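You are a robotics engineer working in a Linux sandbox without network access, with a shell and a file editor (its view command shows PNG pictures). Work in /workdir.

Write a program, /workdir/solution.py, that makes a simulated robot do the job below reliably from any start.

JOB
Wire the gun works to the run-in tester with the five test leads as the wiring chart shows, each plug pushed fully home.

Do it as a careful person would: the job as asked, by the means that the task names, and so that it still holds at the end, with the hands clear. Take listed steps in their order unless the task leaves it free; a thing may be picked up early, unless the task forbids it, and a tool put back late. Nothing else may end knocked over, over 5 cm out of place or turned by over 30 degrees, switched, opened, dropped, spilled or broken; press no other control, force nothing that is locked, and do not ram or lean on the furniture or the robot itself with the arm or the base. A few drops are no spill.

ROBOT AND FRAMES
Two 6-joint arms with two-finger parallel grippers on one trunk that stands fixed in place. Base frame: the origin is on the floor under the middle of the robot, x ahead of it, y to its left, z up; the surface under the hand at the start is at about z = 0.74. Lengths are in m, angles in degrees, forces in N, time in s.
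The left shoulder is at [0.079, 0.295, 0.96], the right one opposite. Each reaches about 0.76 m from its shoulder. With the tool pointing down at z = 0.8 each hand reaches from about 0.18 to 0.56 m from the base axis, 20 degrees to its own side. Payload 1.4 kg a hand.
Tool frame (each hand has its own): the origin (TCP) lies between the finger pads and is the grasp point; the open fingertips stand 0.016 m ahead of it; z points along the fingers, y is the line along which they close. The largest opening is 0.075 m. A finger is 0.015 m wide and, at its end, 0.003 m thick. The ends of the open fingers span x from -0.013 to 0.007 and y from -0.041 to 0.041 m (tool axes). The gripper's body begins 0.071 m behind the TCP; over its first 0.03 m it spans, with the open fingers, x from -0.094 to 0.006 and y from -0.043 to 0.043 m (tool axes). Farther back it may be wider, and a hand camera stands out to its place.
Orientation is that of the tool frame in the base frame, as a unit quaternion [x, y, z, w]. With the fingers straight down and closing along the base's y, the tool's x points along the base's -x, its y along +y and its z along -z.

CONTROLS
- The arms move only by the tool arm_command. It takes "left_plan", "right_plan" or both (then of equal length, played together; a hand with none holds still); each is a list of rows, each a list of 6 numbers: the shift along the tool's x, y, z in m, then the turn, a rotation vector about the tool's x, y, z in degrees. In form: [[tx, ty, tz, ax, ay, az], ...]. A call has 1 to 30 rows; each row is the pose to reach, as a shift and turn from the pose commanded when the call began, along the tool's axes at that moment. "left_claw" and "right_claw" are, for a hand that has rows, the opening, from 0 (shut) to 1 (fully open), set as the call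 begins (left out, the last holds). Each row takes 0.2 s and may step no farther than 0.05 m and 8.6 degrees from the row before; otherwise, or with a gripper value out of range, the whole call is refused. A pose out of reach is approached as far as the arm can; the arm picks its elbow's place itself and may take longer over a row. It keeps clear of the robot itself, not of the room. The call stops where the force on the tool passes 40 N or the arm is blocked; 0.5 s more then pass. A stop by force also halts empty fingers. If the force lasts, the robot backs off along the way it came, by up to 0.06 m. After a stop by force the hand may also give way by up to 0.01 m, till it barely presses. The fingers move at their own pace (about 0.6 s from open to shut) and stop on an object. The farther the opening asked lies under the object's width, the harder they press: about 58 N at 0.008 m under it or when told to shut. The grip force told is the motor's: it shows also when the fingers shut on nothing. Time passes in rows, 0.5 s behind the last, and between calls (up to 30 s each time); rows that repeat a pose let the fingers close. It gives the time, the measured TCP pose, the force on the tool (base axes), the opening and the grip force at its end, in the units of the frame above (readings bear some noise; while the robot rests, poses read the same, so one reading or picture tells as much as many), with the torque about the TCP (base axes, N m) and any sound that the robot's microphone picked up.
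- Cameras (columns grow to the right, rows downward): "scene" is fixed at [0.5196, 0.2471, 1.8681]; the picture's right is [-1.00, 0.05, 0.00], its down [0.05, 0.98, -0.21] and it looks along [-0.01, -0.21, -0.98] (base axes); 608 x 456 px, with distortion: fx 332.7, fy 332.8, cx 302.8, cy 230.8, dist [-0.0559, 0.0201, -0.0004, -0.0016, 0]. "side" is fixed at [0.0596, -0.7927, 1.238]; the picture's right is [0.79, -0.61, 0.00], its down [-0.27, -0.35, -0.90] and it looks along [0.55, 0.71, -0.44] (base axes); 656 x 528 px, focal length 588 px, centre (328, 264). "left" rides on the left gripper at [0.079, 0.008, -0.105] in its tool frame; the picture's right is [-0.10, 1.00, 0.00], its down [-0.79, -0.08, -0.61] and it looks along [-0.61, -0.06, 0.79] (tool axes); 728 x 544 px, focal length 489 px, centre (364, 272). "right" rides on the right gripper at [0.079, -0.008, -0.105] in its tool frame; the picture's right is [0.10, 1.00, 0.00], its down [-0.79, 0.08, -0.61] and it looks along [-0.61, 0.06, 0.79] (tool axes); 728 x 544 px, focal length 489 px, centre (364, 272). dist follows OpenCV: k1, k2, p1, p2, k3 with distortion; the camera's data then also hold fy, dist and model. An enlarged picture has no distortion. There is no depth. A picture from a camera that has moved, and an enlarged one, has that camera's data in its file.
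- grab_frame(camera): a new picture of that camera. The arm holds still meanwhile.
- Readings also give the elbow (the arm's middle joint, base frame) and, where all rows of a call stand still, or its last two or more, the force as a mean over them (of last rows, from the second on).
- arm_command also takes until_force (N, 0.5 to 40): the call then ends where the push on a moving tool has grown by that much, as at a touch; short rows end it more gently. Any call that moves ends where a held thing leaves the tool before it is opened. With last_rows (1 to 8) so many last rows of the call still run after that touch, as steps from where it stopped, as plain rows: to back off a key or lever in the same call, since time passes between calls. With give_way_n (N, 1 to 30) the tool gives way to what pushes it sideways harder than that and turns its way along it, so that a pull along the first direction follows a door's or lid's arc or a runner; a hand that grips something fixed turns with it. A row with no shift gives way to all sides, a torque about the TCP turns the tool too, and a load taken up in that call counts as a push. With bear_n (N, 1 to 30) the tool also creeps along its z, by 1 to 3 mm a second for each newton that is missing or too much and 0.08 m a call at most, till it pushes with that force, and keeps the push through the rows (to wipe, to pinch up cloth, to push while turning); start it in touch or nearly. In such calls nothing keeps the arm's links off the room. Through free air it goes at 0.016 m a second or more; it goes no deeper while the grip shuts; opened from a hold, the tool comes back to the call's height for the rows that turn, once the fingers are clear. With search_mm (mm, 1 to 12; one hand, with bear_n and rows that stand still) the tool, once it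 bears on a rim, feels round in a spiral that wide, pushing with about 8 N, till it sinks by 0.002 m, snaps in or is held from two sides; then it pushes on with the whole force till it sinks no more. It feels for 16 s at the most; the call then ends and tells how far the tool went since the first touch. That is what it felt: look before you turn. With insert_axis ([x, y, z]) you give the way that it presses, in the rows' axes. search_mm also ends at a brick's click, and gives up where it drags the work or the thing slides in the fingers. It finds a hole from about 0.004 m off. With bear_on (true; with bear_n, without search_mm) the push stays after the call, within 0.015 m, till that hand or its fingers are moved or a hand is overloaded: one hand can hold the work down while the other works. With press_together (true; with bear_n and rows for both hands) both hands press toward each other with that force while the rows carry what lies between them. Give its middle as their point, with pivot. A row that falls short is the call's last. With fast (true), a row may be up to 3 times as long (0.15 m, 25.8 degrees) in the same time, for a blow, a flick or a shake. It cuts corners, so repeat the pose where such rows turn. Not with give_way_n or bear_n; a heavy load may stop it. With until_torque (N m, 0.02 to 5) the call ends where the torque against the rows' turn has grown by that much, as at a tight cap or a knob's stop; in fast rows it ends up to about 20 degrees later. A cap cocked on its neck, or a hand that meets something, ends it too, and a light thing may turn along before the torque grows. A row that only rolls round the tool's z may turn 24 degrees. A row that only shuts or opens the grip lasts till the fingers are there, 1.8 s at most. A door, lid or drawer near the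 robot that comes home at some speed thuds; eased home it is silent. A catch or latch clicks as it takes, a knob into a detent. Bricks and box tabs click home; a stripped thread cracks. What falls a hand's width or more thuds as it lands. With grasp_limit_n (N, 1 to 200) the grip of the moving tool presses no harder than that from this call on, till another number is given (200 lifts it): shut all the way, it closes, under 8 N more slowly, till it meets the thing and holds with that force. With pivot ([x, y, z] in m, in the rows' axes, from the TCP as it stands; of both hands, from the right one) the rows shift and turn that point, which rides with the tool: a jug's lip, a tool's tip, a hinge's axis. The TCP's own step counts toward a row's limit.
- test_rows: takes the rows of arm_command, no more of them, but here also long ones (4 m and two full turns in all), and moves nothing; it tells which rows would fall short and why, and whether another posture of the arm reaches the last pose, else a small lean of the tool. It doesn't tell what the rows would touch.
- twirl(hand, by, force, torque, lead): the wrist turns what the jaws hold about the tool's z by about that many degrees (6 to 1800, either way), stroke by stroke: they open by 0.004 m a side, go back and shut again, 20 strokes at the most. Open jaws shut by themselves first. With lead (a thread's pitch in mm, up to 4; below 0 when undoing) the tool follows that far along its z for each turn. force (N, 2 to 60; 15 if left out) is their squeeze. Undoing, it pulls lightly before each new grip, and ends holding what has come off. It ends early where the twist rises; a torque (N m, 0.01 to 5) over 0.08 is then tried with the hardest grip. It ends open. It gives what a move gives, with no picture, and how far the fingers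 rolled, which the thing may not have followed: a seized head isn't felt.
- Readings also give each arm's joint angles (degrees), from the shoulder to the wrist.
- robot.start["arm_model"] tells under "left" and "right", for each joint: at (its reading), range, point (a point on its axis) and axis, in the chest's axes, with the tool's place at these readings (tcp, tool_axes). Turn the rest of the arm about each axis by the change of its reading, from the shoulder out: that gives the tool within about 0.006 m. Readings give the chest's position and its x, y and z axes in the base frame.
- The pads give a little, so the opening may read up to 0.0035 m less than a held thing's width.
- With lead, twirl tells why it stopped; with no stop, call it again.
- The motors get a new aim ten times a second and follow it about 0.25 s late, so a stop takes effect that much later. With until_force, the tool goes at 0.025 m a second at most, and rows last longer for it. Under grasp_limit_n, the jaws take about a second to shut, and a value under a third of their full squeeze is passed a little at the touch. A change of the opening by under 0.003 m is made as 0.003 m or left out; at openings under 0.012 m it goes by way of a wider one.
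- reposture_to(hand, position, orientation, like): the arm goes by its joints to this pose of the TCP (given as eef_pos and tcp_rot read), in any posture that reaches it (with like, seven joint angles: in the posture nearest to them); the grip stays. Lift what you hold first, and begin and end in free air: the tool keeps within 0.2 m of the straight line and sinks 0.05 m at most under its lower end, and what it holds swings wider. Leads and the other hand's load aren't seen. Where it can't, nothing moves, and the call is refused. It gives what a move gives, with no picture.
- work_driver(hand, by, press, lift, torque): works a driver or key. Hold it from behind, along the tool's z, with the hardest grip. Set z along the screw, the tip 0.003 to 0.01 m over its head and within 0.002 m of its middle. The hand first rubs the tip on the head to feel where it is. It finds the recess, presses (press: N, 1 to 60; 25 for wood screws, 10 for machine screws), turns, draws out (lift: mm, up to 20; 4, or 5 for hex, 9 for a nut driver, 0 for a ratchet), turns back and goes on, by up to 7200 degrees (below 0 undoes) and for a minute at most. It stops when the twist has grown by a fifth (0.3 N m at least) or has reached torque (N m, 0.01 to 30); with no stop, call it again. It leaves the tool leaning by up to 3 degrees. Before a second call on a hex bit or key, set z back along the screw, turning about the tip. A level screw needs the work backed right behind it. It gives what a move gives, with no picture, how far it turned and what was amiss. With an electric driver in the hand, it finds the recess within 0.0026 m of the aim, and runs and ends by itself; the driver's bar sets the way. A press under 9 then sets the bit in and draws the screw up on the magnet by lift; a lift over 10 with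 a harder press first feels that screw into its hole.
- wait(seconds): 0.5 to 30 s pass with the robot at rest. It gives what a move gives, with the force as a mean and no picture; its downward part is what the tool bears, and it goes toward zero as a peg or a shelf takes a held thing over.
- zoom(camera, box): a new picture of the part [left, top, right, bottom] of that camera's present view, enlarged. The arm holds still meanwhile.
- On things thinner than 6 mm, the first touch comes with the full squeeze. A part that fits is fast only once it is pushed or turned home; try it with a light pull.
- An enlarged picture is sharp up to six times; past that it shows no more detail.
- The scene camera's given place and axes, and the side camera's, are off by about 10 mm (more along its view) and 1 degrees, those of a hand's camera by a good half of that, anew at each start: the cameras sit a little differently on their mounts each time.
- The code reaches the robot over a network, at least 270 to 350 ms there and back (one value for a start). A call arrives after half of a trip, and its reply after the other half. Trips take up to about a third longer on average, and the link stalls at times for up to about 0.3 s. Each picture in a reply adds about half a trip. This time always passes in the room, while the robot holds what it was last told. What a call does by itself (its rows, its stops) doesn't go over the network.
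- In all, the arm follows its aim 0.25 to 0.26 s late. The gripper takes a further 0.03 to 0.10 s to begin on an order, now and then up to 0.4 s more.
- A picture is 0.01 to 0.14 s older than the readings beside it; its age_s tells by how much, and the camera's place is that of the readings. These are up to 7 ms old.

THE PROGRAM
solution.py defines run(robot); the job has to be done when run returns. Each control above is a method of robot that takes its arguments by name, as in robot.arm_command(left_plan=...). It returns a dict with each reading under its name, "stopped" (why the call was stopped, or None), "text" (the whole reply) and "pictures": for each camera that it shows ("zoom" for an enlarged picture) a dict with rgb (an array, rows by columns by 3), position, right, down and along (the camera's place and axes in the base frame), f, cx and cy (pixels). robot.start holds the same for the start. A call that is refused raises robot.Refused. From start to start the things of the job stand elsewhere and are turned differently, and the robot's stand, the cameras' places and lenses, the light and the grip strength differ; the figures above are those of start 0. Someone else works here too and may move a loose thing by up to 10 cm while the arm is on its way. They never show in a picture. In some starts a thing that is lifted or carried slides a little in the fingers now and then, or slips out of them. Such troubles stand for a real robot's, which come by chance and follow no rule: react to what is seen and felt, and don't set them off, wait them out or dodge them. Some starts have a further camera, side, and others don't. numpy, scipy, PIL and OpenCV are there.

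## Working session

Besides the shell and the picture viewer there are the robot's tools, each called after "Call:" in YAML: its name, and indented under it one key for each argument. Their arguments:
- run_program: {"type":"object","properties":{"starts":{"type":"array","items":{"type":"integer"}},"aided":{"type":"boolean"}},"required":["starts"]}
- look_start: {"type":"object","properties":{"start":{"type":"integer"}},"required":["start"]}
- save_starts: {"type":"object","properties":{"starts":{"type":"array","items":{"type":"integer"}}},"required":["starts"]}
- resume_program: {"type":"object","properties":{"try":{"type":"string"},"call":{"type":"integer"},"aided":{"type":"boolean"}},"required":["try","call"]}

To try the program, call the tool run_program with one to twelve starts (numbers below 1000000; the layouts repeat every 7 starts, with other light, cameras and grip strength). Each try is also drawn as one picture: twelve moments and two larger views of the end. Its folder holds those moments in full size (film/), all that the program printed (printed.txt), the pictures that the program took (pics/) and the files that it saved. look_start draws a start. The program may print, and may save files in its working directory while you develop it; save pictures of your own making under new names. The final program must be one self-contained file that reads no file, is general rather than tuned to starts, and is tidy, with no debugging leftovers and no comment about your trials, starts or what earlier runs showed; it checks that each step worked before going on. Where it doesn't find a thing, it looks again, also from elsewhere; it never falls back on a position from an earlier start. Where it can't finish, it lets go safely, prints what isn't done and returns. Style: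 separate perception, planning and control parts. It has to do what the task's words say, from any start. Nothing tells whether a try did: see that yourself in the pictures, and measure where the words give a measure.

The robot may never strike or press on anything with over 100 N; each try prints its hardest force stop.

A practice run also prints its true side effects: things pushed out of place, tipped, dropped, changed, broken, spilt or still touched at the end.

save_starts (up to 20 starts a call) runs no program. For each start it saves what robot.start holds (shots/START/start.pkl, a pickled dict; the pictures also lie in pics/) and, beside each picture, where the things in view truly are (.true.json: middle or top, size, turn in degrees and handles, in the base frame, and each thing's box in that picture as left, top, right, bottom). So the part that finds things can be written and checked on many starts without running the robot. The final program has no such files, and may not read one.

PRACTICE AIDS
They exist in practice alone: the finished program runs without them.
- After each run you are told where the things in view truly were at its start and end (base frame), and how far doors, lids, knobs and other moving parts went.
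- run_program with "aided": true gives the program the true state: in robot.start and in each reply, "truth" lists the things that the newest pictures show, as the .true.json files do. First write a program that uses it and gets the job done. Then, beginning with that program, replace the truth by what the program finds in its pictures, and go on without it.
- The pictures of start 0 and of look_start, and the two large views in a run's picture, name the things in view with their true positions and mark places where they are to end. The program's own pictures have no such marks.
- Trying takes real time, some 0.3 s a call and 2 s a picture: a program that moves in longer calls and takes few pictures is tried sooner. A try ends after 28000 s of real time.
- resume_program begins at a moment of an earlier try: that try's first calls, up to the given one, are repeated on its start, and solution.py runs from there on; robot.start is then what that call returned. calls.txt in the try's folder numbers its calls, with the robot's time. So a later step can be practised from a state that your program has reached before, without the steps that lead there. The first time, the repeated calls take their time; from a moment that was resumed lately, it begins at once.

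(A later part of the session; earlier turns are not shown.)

View /workdir/tmp/a.png

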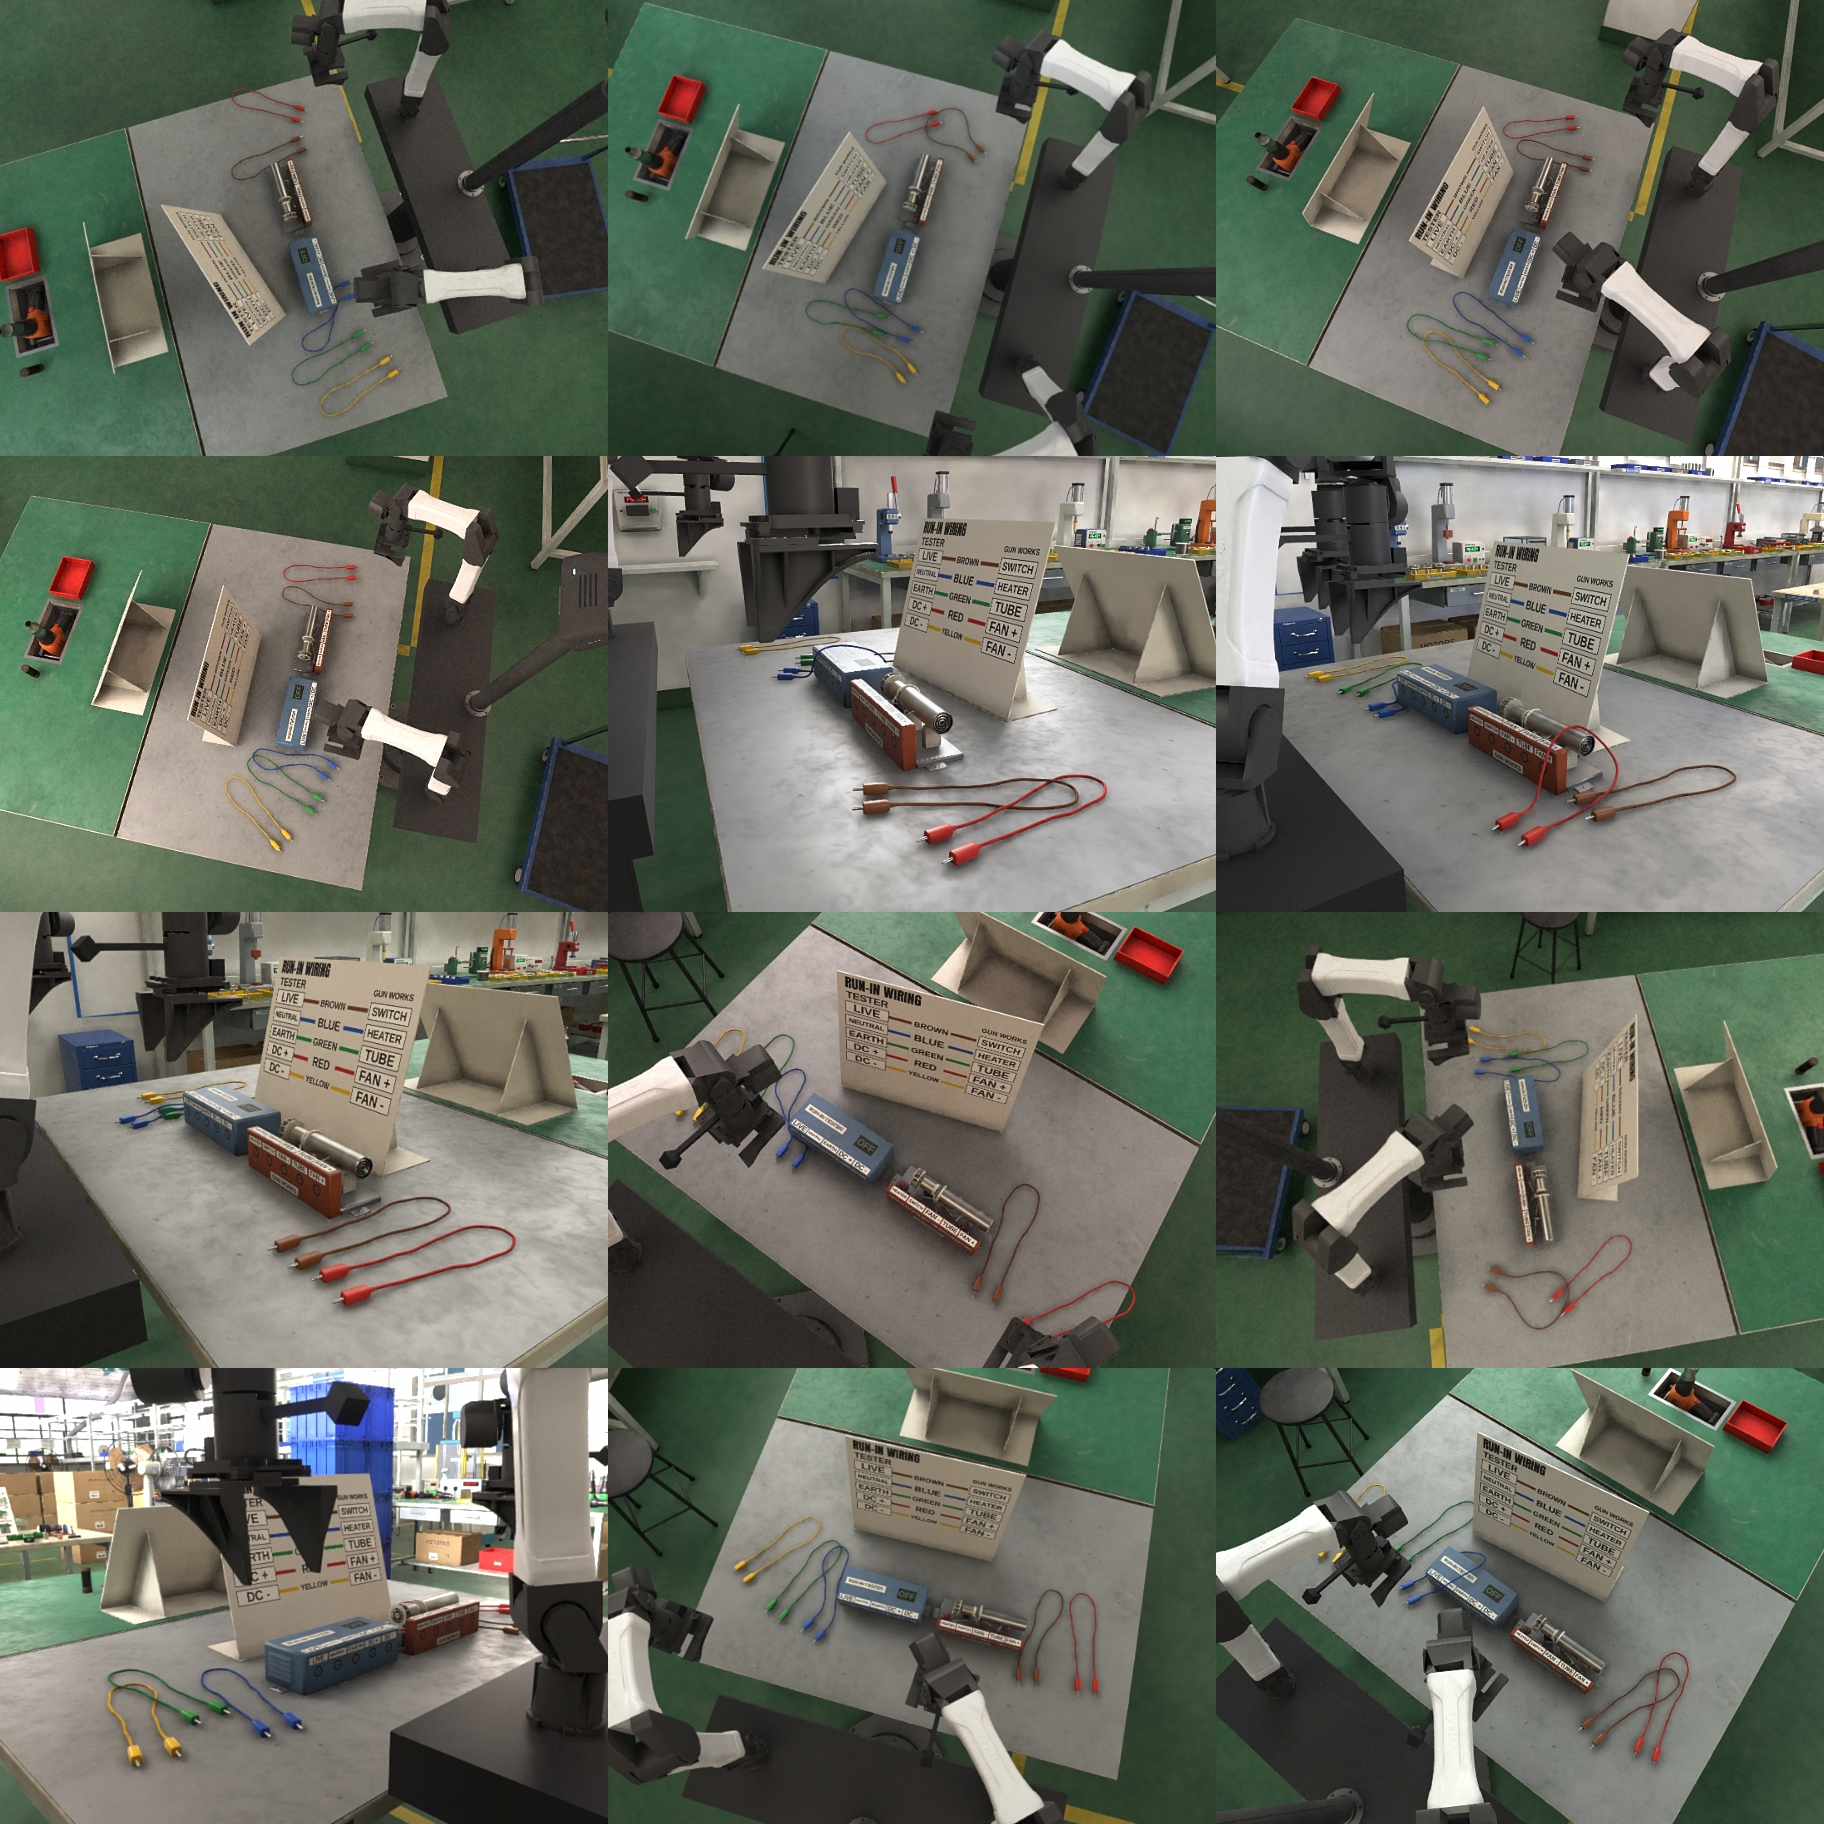

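```bash
cd /workdir; cat > solution.py <<'E'
import numpy as np, time, cv2, os
from scipy.spatial.transform import Rotation as Rot
def run(robot):
    print(os.getcwd(), [a for a in dir(robot) if not a.startswith('_')])
    print({k:type(v) for k,v in robot.start.items()})
    t=time.time()
    r=robot.arm_command(left_plan=[[0,0,0.01*i,0,0,0] for i in range(1,5)],left_claw=0.3)
    print(time.time()-t, r.keys(), list(r['pictures']) if 'pictures' in r else None); print(r['text'])
    t=time.time()
    r=robot.grab_frame(camera='left')
    print(time.time()-t, r.keys(), list(r['pictures'])); print(r['text'])
    t=time.time()
    r=robot.zoom(camera='left',box=[300,200,500,350])
    print(time.time()-t, r.keys(), {k:(v.shape if k=='rgb' else v) for k,v in r['pictures']['zoom'].items()}); print(r['text'])
    t=time.time()
    r=robot.zoom(camera='side',box=[160,200,420,408])
    print(time.time()-t, r.keys(), {k:(v.shape if k=='rgb' else v) for k,v in r['pictures']['zoom'].items()})
    r=robot.zoom(camera='side',box=[270,380,410,492])
    r=robot.zoom(camera='side',box=[20,0,260,192])
    r=robot.zoom(camera='scene',box=[240,120,420,300])
    t=time.time()
    r=robot.test_rows(left_plan=[[0,0,0,0,0,170]])
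    print(time.time()-t, r)
    t=time.time()
    r=robot.wait(seconds=1)
    print(time.time()-t, r)
E
```

```text
(no output)
```

Call:
run_program:
  starts: [0]
  aided: true

```text
start 0: the program ran to its end; ended at 7 s after 9 calls; force stops 0; side effects: none; picture: runs/002_start0/film.png
truly, at the start (base frame, m): brown test lead middle [0.541, -0.326, 0.743]; brown plug middle [0.388, -0.349, 0.747], turned 36.0 degrees; brown plug middle [0.388, -0.301, 0.747], turned 40.0 degrees; blue test lead middle [0.532, 0.314, 0.749]; blue plug middle [0.389, 0.269, 0.747], turned 49.0 degrees; blue plug middle [0.378, 0.316, 0.747], turned 11.0 degrees; green test lead middle [0.62, 0.291, 0.743]; green plug middle [0.465, 0.284, 0.747], turned 59.0 degrees; green plug middle [0.471, 0.332, 0.747], turned 52.0 degrees; red test lead middle [0.546, -0.43, 0.743]; red plug middle [0.392, -0.436, 0.747], turned -27.0 degrees; red plug middle [0.397, -0.388, 0.747], turned -69.0 degrees; yellow test lead middle [0.63, 0.448, 0.743]; yellow plug middle [0.48, 0.416, 0.747], turned 3.0 degrees; yellow plug middle [0.477, 0.464, 0.747], turned -59.0 degrees; wiring chart middle [0.692, 0.004, 0.907], turned -89.0 degrees
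truly, at the end (base frame, m): brown test lead middle [0.541, -0.326, 0.743]; brown plug middle [0.388, -0.349, 0.747], turned 36.0 degrees; brown plug middle [0.388, -0.301, 0.747], turned 40.0 degrees; blue test lead middle [0.532, 0.314, 0.749]; blue plug middle [0.389, 0.269, 0.747], turned 49.0 degrees; blue plug middle [0.378, 0.316, 0.747], turned 11.0 degrees; green test lead middle [0.62, 0.291, 0.743]; green plug middle [0.465, 0.284, 0.747], turned 59.0 degrees; green plug middle [0.471, 0.332, 0.747], turned 52.0 degrees; red test lead middle [0.546, -0.43, 0.743]; red plug middle [0.392, -0.436, 0.747], turned -27.0 degrees; red plug middle [0.397, -0.388, 0.747], turned -69.0 degrees; yellow test lead middle [0.63, 0.448, 0.743]; yellow plug middle [0.48, 0.416, 0.747], turned 3.0 degrees; yellow plug middle [0.477, 0.464, 0.747], turned -59.0 degrees; wiring chart middle [0.692, 0.004, 0.907], turned -89.0 degrees
: [{'name': 'brown test lead', 'centre': [0.541, -0.326, 0.743], 'corners': [[0.648, -0.31, 0.742], [0.413, -0.301, 0.747], [0.413, -0.349, 0.747], [0.642, -0.352, 0.742]], 'top_z': 0.747}, {'name': 'brown plug', 'centre': [0.388, -0.349, 0.747], 'size': [0.014, 0.014, 0.054], 'yaw': 36.0, 'tilt': 90, 'foot_top_z': [0.74, 0.754]}, {'name': 'brown plug', 'centre': [0.388, -0.301, 0.747], 'size': [0.014, 0.014, 0.054], 'yaw': 40.0, 'tilt': 90, 'foot_top_z': [0.74, 0.754]}, {'name': 'blue test lead', 'centre': [0.532, 0.314, 0.749], 'corners': [[0.641, 0.306, 0.745], [0.639, 0.343, 0.745], [0.402, 0.321, 0.747], [0.413, 0.274, 0.747]], 'top_z': 0.759}, {'name': 'blue plug', 'centre': [0.389, 0.269, 0.747], 'size': [0.014, 0.014, 0.054], 'yaw': 49.0, 'tilt': 90, 'foot_top_z': [0.74, 0.754]}, {'name': 'blue plug', 'centre': [0.378, 0.316, 0.747],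 'size': [0.014, 0.014, 0.054], 'yaw': 11.0, 'tilt': 90, 'foot_top_z': [0.74, 0.754]}, {'name': 'green test lead', 'centre': [0.62, 0.291, 0.743], 'corners': [[0.728, 0.296, 0.742], [0.496, 0.329, 0.747], [0.49, 0.282, 0.747], [0.718, 0.255, 0.742]], 'top_z': 0.747}, {'name': 'green plug', 'centre': [0.465, 0.284, 0.747], 'size': [0.014, 0.014, 0.054], 'yaw': 59.0, 'tilt': 90, 'foot_top_z': [0.74, 0.754]}, {'name': 'green plug', 'centre': [0.471, 0.332, 0.747], 'size': [0.014, 0.014, 0.054], 'yaw': 52.0, 'tilt': 90, 'foot_top_z': [0.74, 0.754]}, {'name': 'red test lead', 'centre': [0.546, -0.43, 0.743], 'corners': [[0.652, -0.423, 0.742], [0.422, -0.391, 0.747], [0.417, -0.439, 0.747], [0.65, -0.458, 0.742]], 'top_z': 0.747}, {'name': 'red plug', 'centre': [0.392, -0.436, 0.747], 'size': [0.014, 0.014, 0.054], 'yaw': -27.0, 'tilt': 90, 'foot_top_z': [0.74, 0.754]}, {'name': 'red plug', 'centre': [0.397, -0.388, 0.747], 'size': [0.014, 0.014, 0.054], 'yaw': -69.0, 'tilt': 90, 'foot_top_z': [0.74, 0.754]}, {'name': 'yellow test lead', 'centre': [0.63, 0.448, 0.743], 'corners': [[0.737, 0.433, 0.742], [0.733, 0.474, 0.742], [0.502, 0.465, 0.747], [0.505, 0.417, 0.747]], 'top_z': 0.747}, {'name': 'yellow plug', 'centre': [0.48, 0.416, 0.747], 'size': [0.014, 0.014, 0.054], 'yaw': 3.0, 'tilt': 90, 'foot_top_z': [0.74, 0.754]}, {'name': 'yellow plug', 'centre': [0.477, 0.464, 0.747], 'size': [0.014, 0.014, 0.054], 'yaw': -59.0, 'tilt': 90, 'foot_top_z': [0.74, 0.754]}, {'name': 'wiring chart', 'centre': [0.692, 0.004, 0.907], 'size': [0.42, 0.12, 0.335], 'yaw': -89.0, 'tilt': 0, 'foot_top_z': [0.74, 1.075]}], 'pictures': {}}
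```

```bash
cd /workdir; ls -R runs/002_start0; cut -c1-900 runs/002_start0/printed.txt; cat runs/002_start0/calls.txt
```

```text
runs/002_start0:
calls.txt
film
film.png
pics
printed.txt
solution.py

runs/002_start0/film:
00_0s.png
01_0s.png
02_0s.png
03_5s.png
04_5s.png
05_5s.png
06_5s.png
07_5s.png
08_5s.png
09_7s.png
10_7s.png
11_7s.png

runs/002_start0/pics:
000_left.json
000_left.png
000_right.json
000_right.png
000_scene.json
000_scene.png
000_side.json
000_side.png
002_left.json
002_left.png
003_zoom.json
003_zoom.png
004_zoom.json
004_zoom.png
005_zoom.json
005_zoom.png
006_zoom.json
006_zoom.png
007_zoom.json
007_zoom.png
/workdir/runs/002_start0 ['Refused', 'start']
{'stopped': <class 'NoneType'>, 'text': <class 'str'>, 'time_s': <class 'float'>, 'left_eef_pos': <class 'list'>, 'left_tcp_rot': <class 'list'>, 'left_wrist_force': <class 'list'>, 'left_torque': <class 'list'>, 'left_finger_gap': <class 'float'>, 'left_grip_force': <class 'float'>, 'left_joint angles': <class 'list'>, 'left_elbow': <class 'list'>, 'right_eef_pos': <class 'list'>, 'right_tcp_rot': <class 'list'>, 'right_wrist_force': <class 'list'>, 'right_torque': <class 'list'>, 'right_finger_gap': <class 'float'>, 'right_grip_force': <class 'float'>, 'right_joint angles': <class 'list'>, 'right_elbow': <class 'list'>, 'chest position': <class 'list'>, 'chest axes': <class 'list'>, 'truth': <class 'list'>, 'pictures': <class 'dict'>, 'arm_model': <class 'dict'>}
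1.1647822856903076 dict_keys(['stopped', 'text', 'time_s', 'left_eef_pos', 'left_tcp_rot', 'left_wrist_force', 'left_torque', 'left_finger_gap', 'left_grip_force', 'left_joint angles', 'left_elbow', 'right_eef_pos', 'right_tcp_rot', 'right_wrist_force', 'right_torque', 'right_finger_gap', 'right_grip_force', 'right_joint angles', 'right_elbow', "left joints allow a turn about the tool's z of", 'chest position', 'chest axes', 'truth', 'pictures']) []
time_s: 1.5
left_eef_pos: [0.3331, 0.2157, 0.9468]
left_tcp_rot: [0.0, 1.0, 0.001, 0.006]
left_wrist_force: [0.2, 0.5, 2.3]
left_torque: [-0.02, 0.06, -0.01]
left_finger_gap: 0.0226
left_grip_force: 0.1
left_joint angles: [15.1, 12.0, 0.0, 98.7, 68.6, 90.3, 15.1]
left_elbow: [0.1321, 0.281, 1.2181]
right_eef_pos: [0.2669, -0.0619, 0.9847]
right_tcp_rot: [-0.001, 1.0, 0.001, 0.003]
right_wrist_force: [0.6, 0.2, 0.7]
right_torque: [0.01, -0.02, 0.01]
right_finger_gap: 0.075
right_grip_force: 0.1
right_joint angles: [43.6, 16.0, 0.0, 85.2, 78.5, 90.2, 43.5]
right_elbow: [0.127, -0.2361, 1.2141]
left joints allow a turn about the tool's z of: [140.0, -100.0]
chest position: [-0.0, 0.0, 0.9601]
chest axes: [[1.0, 0.0, 0.0], [0.0, 1.0, 0.0], [0.0, 0.0, 1.0]]
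0.8328769207000732 dict_keys(['stopped', 'text', 'taken', 'truth', 'pictures']) ['left']
taken
1.0407419204711914 dict_keys(['stopped', 'text', '3.63 times; it has an f, cx and cy of its own', 'truth', 'pictures']) {'position': array([0.2522, 0.2237, 1.0496]), 'right': array([0.0958, 0.9954, 0.002 ]), 'down': array([ 0.7801, -0.0763,  0.6209]), 'along': array([ 0.6182, -0.058 , -0.7839]), 'f': 1773.1, 'cx': 233.4, 'cy': 261.1, 'age_s': 0.052, 'rgb': (544, 728, 3)}
3.63 times; it has an f, cx and cy of its own
0.9803564548492432 dict_keys(['stopped', 'text', '2.52 times; it has an f, cx and cy of its own', 'truth', 'pictures']) {'position': array([ 0.0596, -0.7927,  1.238 ]), 'right': array([ 0.7932, -0.609 ,  0.    ]), 'down': array([-0.2707, -0.3527, -0.8957]), 'along': array([ 0.5455,  0.7105, -0.4446]), 'f': 1483.5, 'cx': 423.9, 'cy': 163.1, 'age_s': 0.096, 'rgb': (528, 656, 3)}
0.460040807723999 {'stopped': None, 'text': 'left hand would fall short: row 1 (row 1: joint 6 at its end (1 is at the shoulder); short by 0.002 m and 27.0 degrees; no clear posture reaches the last pose from here)', 'left hand would fall short': 'row 1 (row 1: joint 6 at its end (1 is at the shoulder); short by 0.002 m and 27.0 degrees; no clear posture reaches the last pose from here)', 'truth': [{'name': 'brown test lead', 'centre': [0.541, -0.326, 0.743], 'corners': [[0.648, -0.31, 0.742], [0.413, -0.301, 0.747], [0.413, -0.349, 0.747], [0.642, -0.352, 0.742]], 'top_z': 0.747}, {'name': 'brown plug', 'centre': [0.388, -0.349, 0.747], 'size': [0.014, 0.014, 0.054], 'yaw': 36.0, 'tilt': 90, 'foot_top_z': [0.74, 0.754]}, {'name': 'brown plug', 'centre': [0.388, -0.301, 0.747], 'size': [0.014, 0.014, 0.054], 'yaw': 40.0, 'tilt': 90, 'foot_top_z': [0.74, 0.754]}, {'name': 'blue test lead'
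1.6006700992584229 {'stopped': None, 'text': 'time_s: 6.9\nleft_eef_pos: [0.3326, 0.2165, 0.9458]\nleft_tcp_rot: [-0.001, 1.0, 0.001, 0.005]\nleft_wrist_force: [0.2, 0.7, 1.2]\nleft_mean force: [-0.15, -0.19, 0.72]\nleft_torque: [0.0, 0.06, 0.01]\nleft_finger_gap: 0.0226\nleft_grip_force: 0.0\nleft_joint angles: [14.9, 12.0, 0.0, 98.9, 68.5, 90.3, 15.0]\nleft_elbow: [0.1321, 0.281, 1.2181]\nright_eef_pos: [0.2669, -0.0619, 0.9847]\nright_tcp_rot: [-0.001, 1.0, 0.001, 0.003]\nright_wrist_force: [0.8, 0.0, 0.2]\nright_mean force: [-0.14, 0.1, -0.36]\nright_torque: [0.04, -0.01, 0.0]\nright_finger_gap: 0.075\nright_grip_force: 0.0\nright_joint angles: [43.6, 16.0, 0.0, 85.2, 78.5, 90.2, 43.5]\nright_elbow: [0.127, -0.2361, 1.2141]\nchest position: [-0.0, 0.0, 0.9601]\nchest axes: [[1.0, 0.0, 0.0], [0.0, 1.0, 0.0], [0.0, 0.0, 1.0]]', 'time_s': 6.9, 'left_eef_pos': [0.3326, 0.2165, 0.9458], '
1 1.5 s arm_command
2 1.9 s grab_frame
3 2.4 s zoom
4 3.0 s zoom
5 3.5 s zoom
6 4.0 s zoom
7 4.5 s zoom
8 5.1 s test_rows
9 6.9 s wait
```

View /workdir/runs/002_start0/pics/002_left.png

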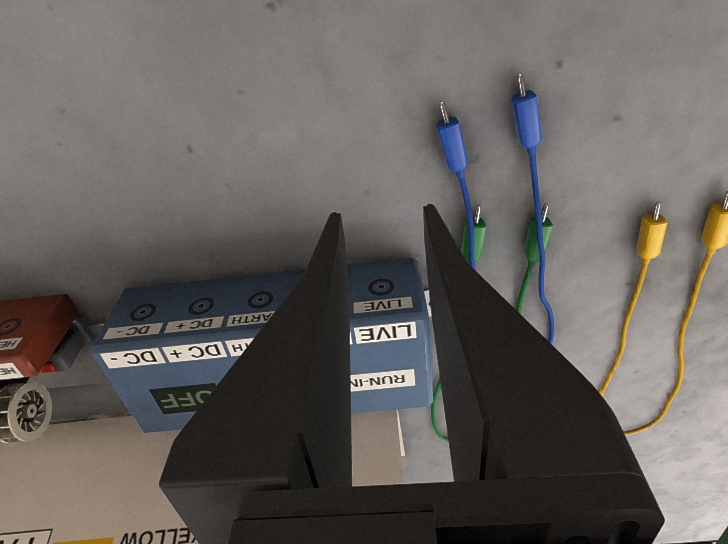

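```bash
cd /workdir; python3 - <<'E'
import cv2, numpy as np
ims=[cv2.resize(cv2.imread(f'runs/002_start0/pics/00{i}_zoom.png'),(656,528)) for i in (4,5,6,7)]
cv2.imwrite('tmp/a.png',np.vstack([np.hstack(ims[:2]),np.hstack(ims[2:])]))
E
```

```text
(no output)
```

View /workdir/tmp/a.png

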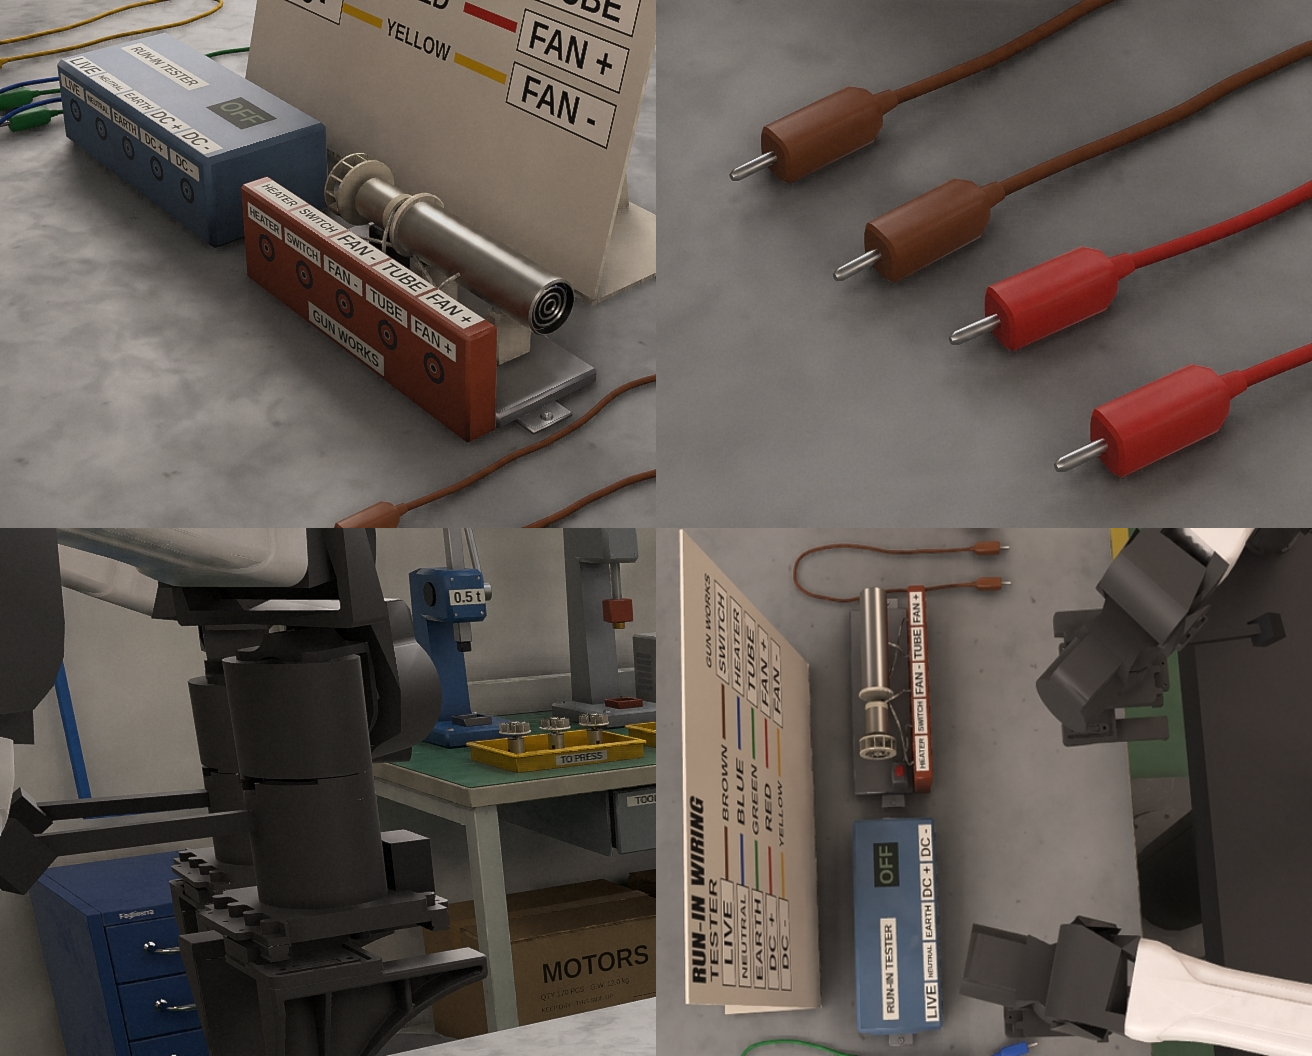

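```bash
cd /workdir; cat > lib.py <<'E'
import numpy as np, cv2, pickle, os, time
from scipy.spatial.transform import Rotation as Rot
from scipy.optimize import least_squares
np.set_printoptions(precision=4,suppress=True,linewidth=170)
DOWN=np.diag([-1.,1,-1])
def rv(v): return Rot.from_rotvec(v).as_matrix()
def logr(R): return Rot.from_matrix(R).as_rotvec()
def pose(p,R):
    T=np.eye(4);T[:3,:3]=R;T[:3,3]=p;return T
def inv(T): return pose(-T[:3,:3].T@T[:3,3],T[:3,:3].T)
def tool_rot(h,tilt=0,lean=0):
    return Rot.from_euler('ZXY',[h,lean,-tilt],degrees=True).as_matrix()@DOWN
def tool_angles(R):
    h,l,t=Rot.from_matrix(R@DOWN).as_euler('ZXY',degrees=True);return np.array([h,-t,l])
def tp(x,y,z,h=0,t=0,l=0): return pose([x,y,z],tool_rot(h,t,l))
class Kin:
    def __init__(s,m,chest):
        idx=[i for i,a in enumerate(m['axis']) if np.linalg.norm(a)>.5]
        s.idx=idx
        s.at=np.array(m['at'])[idx]; s.range=np.array(m['range'])[idx]
        s.ax=np.array(m['axis'])[idx]; s.ax/=np.linalg.norm(s.ax,axis=1)[:,None]
        s.pt=np.array(m['point'])[idx]+chest
        s.T0=pose(np.array(m['tcp'])+chest,Rot.from_matrix(np.array(m['tool_axes']).T).as_matrix())
    def fk(s,q,jac=False):
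        R=np.eye(3);p=np.zeros(3);A=[];P=[]
        Rs=Rot.from_rotvec(s.ax*np.radians(q-s.at)[:,None]).as_matrix()
        for i in range(6):
            A.append(R@s.ax[i]);P.append(R@s.pt[i]+p)
            p=p+R@(s.pt[i]-Rs[i]@s.pt[i]);R=R@Rs[i]
        T=pose(p,R)@s.T0
        if not jac: return T
        A=np.array(A);P=np.array(P)
        return T,np.vstack([np.cross(A,T[:3,3]-P).T,A.T]),P
    def ik(s,T,q=None):
        q=np.array([0,30,90,50,90,0.]) if q is None else np.array(q,float)
        W=np.array([1,1,1,.2,.2,.2])
        for it in range(60):
            F,J,_=s.fk(q,True)
            e=np.r_[T[:3,3]-F[:3,3],logr(T[:3,:3]@F[:3,:3].T)]*W
            if np.linalg.norm(e)<2e-5: break
            J=J*W[:,None]
            d=np.linalg.solve(J.T@J+1e-5*np.eye(6),J.T@e)
            d*=min(1,.4/np.abs(d).max())
            q=q+np.degrees(d); q[2]=max(q[2],16)
        q[5]=(q[5]+180)%360-180
        return q,np.linalg.norm(e)
    def margin(s,q): return np.minimum(q-s.range[:,0],s.range[:,1]-q)
class Bot:
    def __init__(s,robot,log=True):
        s.r=robot;s.last=robot.start;s.n=0;s.log=[]
        am=robot.start.get('arm_model') or pickle.load(open('/workdir/shots/0/start.pkl','rb'))['arm_model']
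        s.kin={h:Kin(am[h],np.array([0,0,.96])) for h in('left','right')}
        s.cmd={h:s.read(h) for h in('left','right')}
    def read(s,h): return pose(s.last[h+'_eef_pos'],Rot.from_quat(s.last[h+'_tcp_rot']).as_matrix())
    def q(s,h): return np.array(s.last[h+'_joint angles'])[s.kin[h].idx]
    def show(s,h,tag=''):
        T=s.read(h);C=s.cmd[h];r=s.last
        print(f"{tag} t={r['time_s']} {h} p={T[:3,3]} a={tool_angles(T[:3,:3]).round(1)} err={(1000*(T[:3,3]-C[:3,3])).round(1)} {np.degrees(logr(T[:3,:3]@C[:3,:3].T)).round(1)} F={r[h+'_wrist_force']} gap={r[h+'_finger_gap']} g={r[h+'_grip_force']} q={s.q(h)} stop={r['stopped']}")
    def send(s,h,path,claw=None,**kw):
        while path:
            part,path=path[:18],path[18:]
            Ci=inv(s.cmd[h]);rows=[]
            for P in part:
                D=Ci@P;rows.append([float(v) for v in np.r_[D[:3,3],np.degrees(logr(D[:3,:3]))]])
            a={h+'_plan':rows}
            if claw is not None:a[h+'_claw']=float(claw)
            s.last=s.r.arm_command(**a,**kw)
            s.cmd[h]=part[-1]
            if s.last['stopped']:
                print('STOP',s.last['stopped']);s.cmd[h]=s.read(h);break
        return s.last
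    def line(s,A,B,step=.04,turn=8):
        a=tool_angles(A[:3,:3]);b=tool_angles(B[:3,:3])
        n=int(max(1,np.ceil(np.linalg.norm(B[:3,3]-A[:3,3])/step),np.ceil(np.abs(b-a).sum()/turn)))
        return [pose(A[:3,3]+(B[:3,3]-A[:3,3])*k/n,tool_rot(*(a+(b-a)*k/n))) for k in range(1,n+1)]
    def go(s,h,T,claw=None,step=.04,turn=8,hold=1,**kw):
        return s.send(h,s.line(s.cmd[h],T,step,turn)+[T]*hold,claw,**kw)
    def pic(s,cam,box=None,tag=''):
        r=s.r.grab_frame(camera=cam) if box is None else s.r.zoom(camera=cam,box=[int(v) for v in box])
        p=r['pictures'][cam if box is None else 'zoom']
        rec=dict(p,cam=cam,tag=tag,truth=r.get('truth'),state={k:v for k,v in s.last.items() if k not in('pictures','truth','text')})
        pickle.dump(rec,open(f'p{s.n:03d}.pkl','wb'));cv2.imwrite(f'p{s.n:03d}.png',p['rgb'][:,:,::-1]);s.n+=1
        return p
def project(p,X):
    d=np.atleast_2d(X)-p['position'];z=d@p['along']
    return np.c_[p['cx']+p['f']*(d@p['right'])/z,p['cy']+p['f']*(d@p['down'])/z]
def zoom_box(p,X,w):
    u,v=project(p,X)[0];H,W=p['rgb'].shape[:2];h=w*H/W
    u=np.clip(u,w/2,W-w/2);v=np.clip(v,h/2,H-h/2)
    return [u-w/2,v-h/2,u+w/2,v+h/2]
E
cat > sheet.py <<'E'
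import sys,cv2,numpy as np
# usage: sheet.py cols width files...
cols=int(sys.argv[1]);w=int(sys.argv[2]);h=int(w*544/728)
ims=[]
for f in sys.argv[3:]:
    im=cv2.imread(f);s=min(w/im.shape[1],h/im.shape[0]);im=cv2.resize(im,None,fx=s,fy=s,interpolation=cv2.INTER_AREA)
    c=np.zeros((h,w,3),np.uint8);c[:im.shape[0],:im.shape[1]]=im[:h,:w]
    cv2.putText(c,f.split('/')[-1][:-4],(3,14),0,.5,(0,255,255),1);ims.append(c)
while len(ims)%cols:ims.append(ims[0]*0)
cv2.imwrite('/workdir/tmp/a.png',np.vstack([np.hstack(ims[i:i+cols]) for i in range(0,len(ims),cols)]))
E
python3 - <<'E'
from lib import *
s=pickle.load(open('shots/0/start.pkl','rb'))
K={h:Kin(s['arm_model'][h],np.array([0,0,.96])) for h in('left','right')}
for y in (0.2,0.1,0,-0.06,-0.14,-0.18,-0.22):
  for t in (0,15,30):
    out=[]
    for l in (0,-15,-30,-45):
        q,e=K['left'].ik(tp(0.44,y,0.78,0,t,l))
        out.append(f'{q.round(0)}' if e<1e-4 else 'x')
    print(y,t,*out)
E
```

```text
0.2 0 [13. 47. 85. 48. 90. 13.] [ 8. 46. 89. 43. 75.  8.] [ 2. 47. 91. 41. 60.  3.] [-2. 52. 89. 41. 45. -3.]
0.2 15 [ 15.  35. 105.  25.  94.  14.] [  8.  34. 110.  19.  78.  12.] [  2.  36. 112.  14.  62.  11.] [ -3.  40. 112.  10.  46.  10.]
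0.2 30 [ 17.  27. 123.   1.  98.  15.] [ 10.  27. 127.  -6.  82.  16.] [  3.  29. 130. -13.  66.  19.] [ -3.  35. 131. -22.  50.  24.]
0.1 0 [25. 54. 71. 54. 90. 25.] [20. 50. 81. 43. 76. 21.] [15. 48. 89. 34. 61. 18.] [11. 50. 93. 26. 46. 15.]
0.1 15 [28. 42. 93. 31. 97. 27.] [ 22.  38. 102.  20.  82.  26.] [ 17.  38. 109.   8.  67.  26.] [ 12.  40. 114.  -4.  52.  28.]
0.1 30 [ 31.  34. 111.   9. 105.  27.] [ 25.  31. 119.  -4.  91.  29.] [ 19.  32. 126. -17.  76.  33.] [ 14.  36. 130. -32.  62.  39.]
0 0 [35. 70. 40. 70. 90. 35.] [31. 59. 63. 50. 77. 32.] [27. 54. 77. 34. 64. 31.] [23. 53. 87. 18. 49. 31.]
0 15 [38. 54. 71. 43. 99. 37.] [34. 47. 87. 26. 86. 37.] [29. 44. 99.  9. 73. 38.] [ 25.  45. 107.  -9.  59.  42.]
0 30 [ 42.  45.  91.  21. 109.  38.] [ 38.  40. 104.   4.  97.  39.] [ 33.  38. 114. -13.  85.  43.] [ 29.  41. 121. -32.  73.  49.]
-0.06 0 x [37. 70. 42. 59. 78. 38.] [33. 61. 65. 37. 65. 37.] [30. 58. 79. 17. 52. 39.]
-0.06 15 [ 43.  66.  48.  55. 100.  42.] [40. 54. 72. 32. 88. 42.] [36. 49. 88. 12. 76. 44.] [32. 49. 99. -8. 64. 48.]
-0.06 30 [ 47.  54.  73.  31. 111.  43.] [ 43.  46.  91.  11. 100.  44.] [ 40.  43. 103.  -8.  89.  48.] [ 36.  45. 113. -29.  78.  54.]
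-0.14 0 x x [40. 77. 32. 50. 68. 44.] [37. 67. 60. 21. 56. 47.]
-0.14 15 x [46. 72. 38. 49. 91. 48.] [43. 60. 67. 21. 80. 50.] [40. 57. 83. -3. 69. 55.]
-0.14 30 [ 53.  76.  29.  55. 113.  49.] [ 50.  59.  66.  25. 104.  50.] [47. 53. 84.  1. 94. 54.] [ 44.  52.  97. -21.  85.  59.]
-0.18 0 x x x [41. 75. 45. 27. 57. 50.]
-0.18 15 x x [46. 68. 51. 28. 81. 53.] [43. 62. 72.  2. 71. 57.]
-0.18 30 x [ 53.  69.  46.  35. 105.  53.] [50. 59. 72.  8. 96. 56.] [ 47.  57.  87. -16.  87.  61.]
-0.22 0 x x x x
-0.22 15 x x x [46. 69. 58.  8. 74. 59.]
-0.22 30 x x [53. 67. 55. 16. 98. 58.] [50. 63. 74. -9. 90. 63.]
```

```bash
cd /workdir; cat > solution.py <<'E'
import sys; sys.path.insert(0,'/workdir')
from lib import *
def run(robot):
    b=Bot(robot)
    L,R='left','right'
    b.go(R,tp(0.3,-0.3,0.95,0,0))
    for T in [tp(0.36,0.3,0.86,0,0),tp(0.42,0.3,0.88,0,0),tp(0.42,0.4,0.88,20,0),tp(0.40,0.36,0.90,-70,0),tp(0.38,0.15,0.90,0,0),tp(0.38,0.15,0.87,0,20),tp(0.38,0.10,0.85,0,30),tp(0.38,0.1,0.87,-40,20),tp(0.36,0.0,0.87,0,20,-20),tp(0.38,-0.1,0.87,0,25,-35)]:
        b.go(L,T,claw=1,hold=2);b.show(L);b.pic(L)
    b.go(L,tp(0.36,0.08,0.88,0,0),claw=0.18,hold=2);b.show(L);b.pic(L)
    for T in [tp(0.36,-0.16,0.86,75,30),tp(0.34,-0.18,0.84,80,45)]:
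        b.go(R,T,claw=1,hold=2);b.show(R);p=b.pic(R)
        b.pic(R,zoom_box(p,b.read(L)[:3,3]+[0,0,.03],330))
    b.go(R,tp(0.36,-0.2,0.9,0,0))
    b.go(L,tp(0.33,0.3,0.9,0,0),claw=0)
    b.pic(L)
    for T in [tp(0.38,-0.15,0.90,0,0),tp(0.38,-0.15,0.87,0,20),tp(0.36,-0.12,0.85,0,30),tp(0.36,-0.1,0.87,40,20),tp(0.38,-0.36,0.86,0,0),tp(0.40,-0.36,0.88,60,0),tp(0.40,-0.36,0.88,-90,0)]:
        b.go(R,T,claw=1,hold=2);b.show(R);b.pic(R)
    b.go(L,tp(0.38,0.15,0.86,0,15),claw=0.18,hold=3);b.show(L)
    for d in ([0,1,0],[0,0,1],[1,0,0]):
        for s in (1,1,1,1,-1,-1,-1,-1):
            T=b.cmd[L].copy();T[:3,3]+=np.array(d)*s*.001
            b.go(L,T,hold=1);b.show(L,f'{d} {s}')
    for k in range(3):
        b.last=robot.wait(seconds=1);b.show(L,'wait')
E
```

```text
(no output)
```

Call:
run_program:
  starts: [0]
  aided: true

```text
start 0: the program ran to its end; ended at 111 s after 75 calls; force stops 0; side effects: none; picture: runs/003_start0/film.png
truly, at the start (base frame, m): brown test lead middle [0.541, -0.326, 0.743]; brown plug middle [0.388, -0.349, 0.747], turned 36.0 degrees; brown plug middle [0.388, -0.301, 0.747], turned 40.0 degrees; blue test lead middle [0.532, 0.314, 0.749]; blue plug middle [0.389, 0.269, 0.747], turned 49.0 degrees; blue plug middle [0.378, 0.316, 0.747], turned 11.0 degrees; green test lead middle [0.62, 0.291, 0.743]; green plug middle [0.465, 0.284, 0.747], turned 59.0 degrees; green plug middle [0.471, 0.332, 0.747], turned 52.0 degrees; red test lead middle [0.546, -0.43, 0.743]; red plug middle [0.392, -0.436, 0.747], turned -27.0 degrees; red plug middle [0.397, -0.388, 0.747], turned -69.0 degrees; yellow test lead middle [0.63, 0.448, 0.743]; yellow plug middle [0.48, 0.416, 0.747], turned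 3.0 degrees; yellow plug middle [0.477, 0.464, 0.747], turned -59.0 degrees; wiring chart middle [0.692, 0.004, 0.907], turned -89.0 degrees
truly, at the end (base frame, m): brown test lead middle [0.541, -0.326, 0.743]; brown plug middle [0.388, -0.349, 0.747], turned 36.0 degrees; brown plug middle [0.388, -0.301, 0.747], turned 40.0 degrees; blue test lead middle [0.532, 0.314, 0.749]; blue plug middle [0.389, 0.269, 0.747], turned 49.0 degrees; blue plug middle [0.378, 0.316, 0.747], turned 11.0 degrees; green test lead middle [0.62, 0.291, 0.743]; green plug middle [0.465, 0.284, 0.747], turned 59.0 degrees; green plug middle [0.471, 0.332, 0.747], turned 52.0 degrees; red test lead middle [0.546, -0.43, 0.743]; red plug middle [0.392, -0.436, 0.747], turned -27.0 degrees; red plug middle [0.397, -0.388, 0.747], turned -69.0 degrees; yellow test lead middle [0.63, 0.448, 0.743]; yellow plug middle [0.48, 0.416, 0.747], turned 3.0 degrees; yellow plug middle [0.477, 0.464, 0.747], turned -59.0 degrees; wiring chart middle [0.692, 0.004, 0.907], turned -89.0 degrees
=None
[0, 0, 1] -1 t=94.3 left p=[0.3795 0.1495 0.8621] a=[-0.4 14.8 -0.3] err=[-0.5 -0.5  1.1] [-0.3  0.2 -0.4] F=[-0.2, 1.5, 0.3] gap=0.0139 g=0.1 q=[ 25.1  18.9 109.2  38.3  95.8  24.1] stop=None
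[0, 0, 1] -1 t=95.5 left p=[0.3797 0.1494 0.862 ] a=[-0.4 14.8 -0.4] err=[-0.3 -0.6  2. ] [-0.4  0.2 -0.4] F=[-0.6, 0.1, 0.2] gap=0.0139 g=0.1 q=[ 25.1  18.9 109.2  38.3  95.8  24.1] stop=None
[1, 0, 0] 1 t=96.7 left p=[0.3794 0.1497 0.861 ] a=[-0.4 14.7 -0.3] err=[-1.6 -0.3  1. ] [-0.3  0.3 -0.4] F=[-0.4, 0.6, -0.1] gap=0.0139 g=0.0 q=[ 25.1  19.1 109.2  38.2  95.8  24.1] stop=None
[1, 0, 0] 1 t=98.0 left p=[0.3796 0.1499 0.8607] a=[-0.3 14.6 -0.3] err=[-2.4 -0.1  0.7] [-0.3  0.4 -0.3] F=[-1.5, 1.1, -0.1] gap=0.0139 g=0.1 q=[ 25.   19.2 109.1  38.2  95.8  24.1] stop=None
[1, 0, 0] 1 t=99.2 left p=[0.3807 0.1496 0.8601] a=[-0.3 14.6 -0.3] err=[-2.3 -0.4  0.1] [-0.3  0.4 -0.3] F=[-1.2, 1.0, 0.6] gap=0.0139 g=0.1 q=[ 25.   19.4 108.9  38.2  95.8  24. ] stop=None
[1, 0, 0] 1 t=100.5 left p=[0.3824 0.1491 0.8607] a=[-0.2 14.8 -0.3] err=[-1.6 -0.9  0.7] [-0.3  0.2 -0.2] F=[-1.6, 0.0, -0.7] gap=0.0139 g=0.1 q=[ 24.9  19.6 108.6  38.2  95.8  24. ] stop=None
[1, 0, 0] -1 t=101.8 left p=[0.3825 0.149  0.8607] a=[-0.2 14.8 -0.3] err=[-0.5 -1.   0.7] [-0.3  0.2 -0.2] F=[-2.0, 1.1, 0.2] gap=0.0139 g=0.0 q=[ 24.9  19.6 108.6  38.2  95.8  24. ] stop=None
[1, 0, 0] -1 t=103.0 left p=[0.3822 0.1485 0.8607] a=[-0.3 14.8 -0.4] err=[ 0.2 -1.5  0.7] [-0.4  0.2 -0.3] F=[-0.5, -0.3, 0.3] gap=0.0139 g=0.1 q=[ 25.   19.6 108.6  38.2  95.8  24.1] stop=None
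[1, 0, 0] -1 t=104.3 left p=[0.3816 0.1488 0.8603] a=[-0.3 14.7 -0.3] err=[ 0.6 -1.2  0.3] [-0.3  0.3 -0.3] F=[0.6, -1.0, 0.3] gap=0.0139 g=0.0 q=[ 25.   19.5 108.7  38.2  95.8  24.1] stop=None
[1, 0, 0] -1 t=105.6 left p=[0.3788 0.1493 0.8585] a=[-0.4 14.4 -0.1] err=[-1.2 -0.7 -1.5] [-0.1  0.6 -0.4] F=[-0.8, 1.6, -0.1] gap=0.0139 g=0.1 q=[ 25.1  19.5 109.1  38.2  95.8  24.1] stop=None
wait t=107.5 left p=[0.3788 0.1496 0.8586] a=[-0.4 14.4 -0.1] err=[-1.2 -0.4 -1.4] [-0.1  0.6 -0.4] F=[0.3, -0.1, -0.3] gap=0.0139 g=0.1 q=[ 25.1  19.5 109.1  38.2  95.8  24.1] stop=None
wait t=109.3 left p=[0.3788 0.1496 0.8586] a=[-0.4 14.4 -0.1] err=[-1.2 -0.4 -1.4] [-0.1  0.6 -0.4] F=[0.2, -0.9, 0.1] gap=0.0139 g=0.1 q=[ 25.1  19.5 109.1  38.2  95.8  24.1] stop=None
wait t=111.1 left p=[0.3788 0.1496 0.8586] a=[-0.4 14.4 -0.1] err=[-1.2 -0.4 -1.4] [-0.1  0.6 -0.4] F=[0.4, 1.1, 0.1] gap=0.0139 g=0.0 q=[ 25.1  19.5 109.2  38.2  95.8  24.1] stop=None
```

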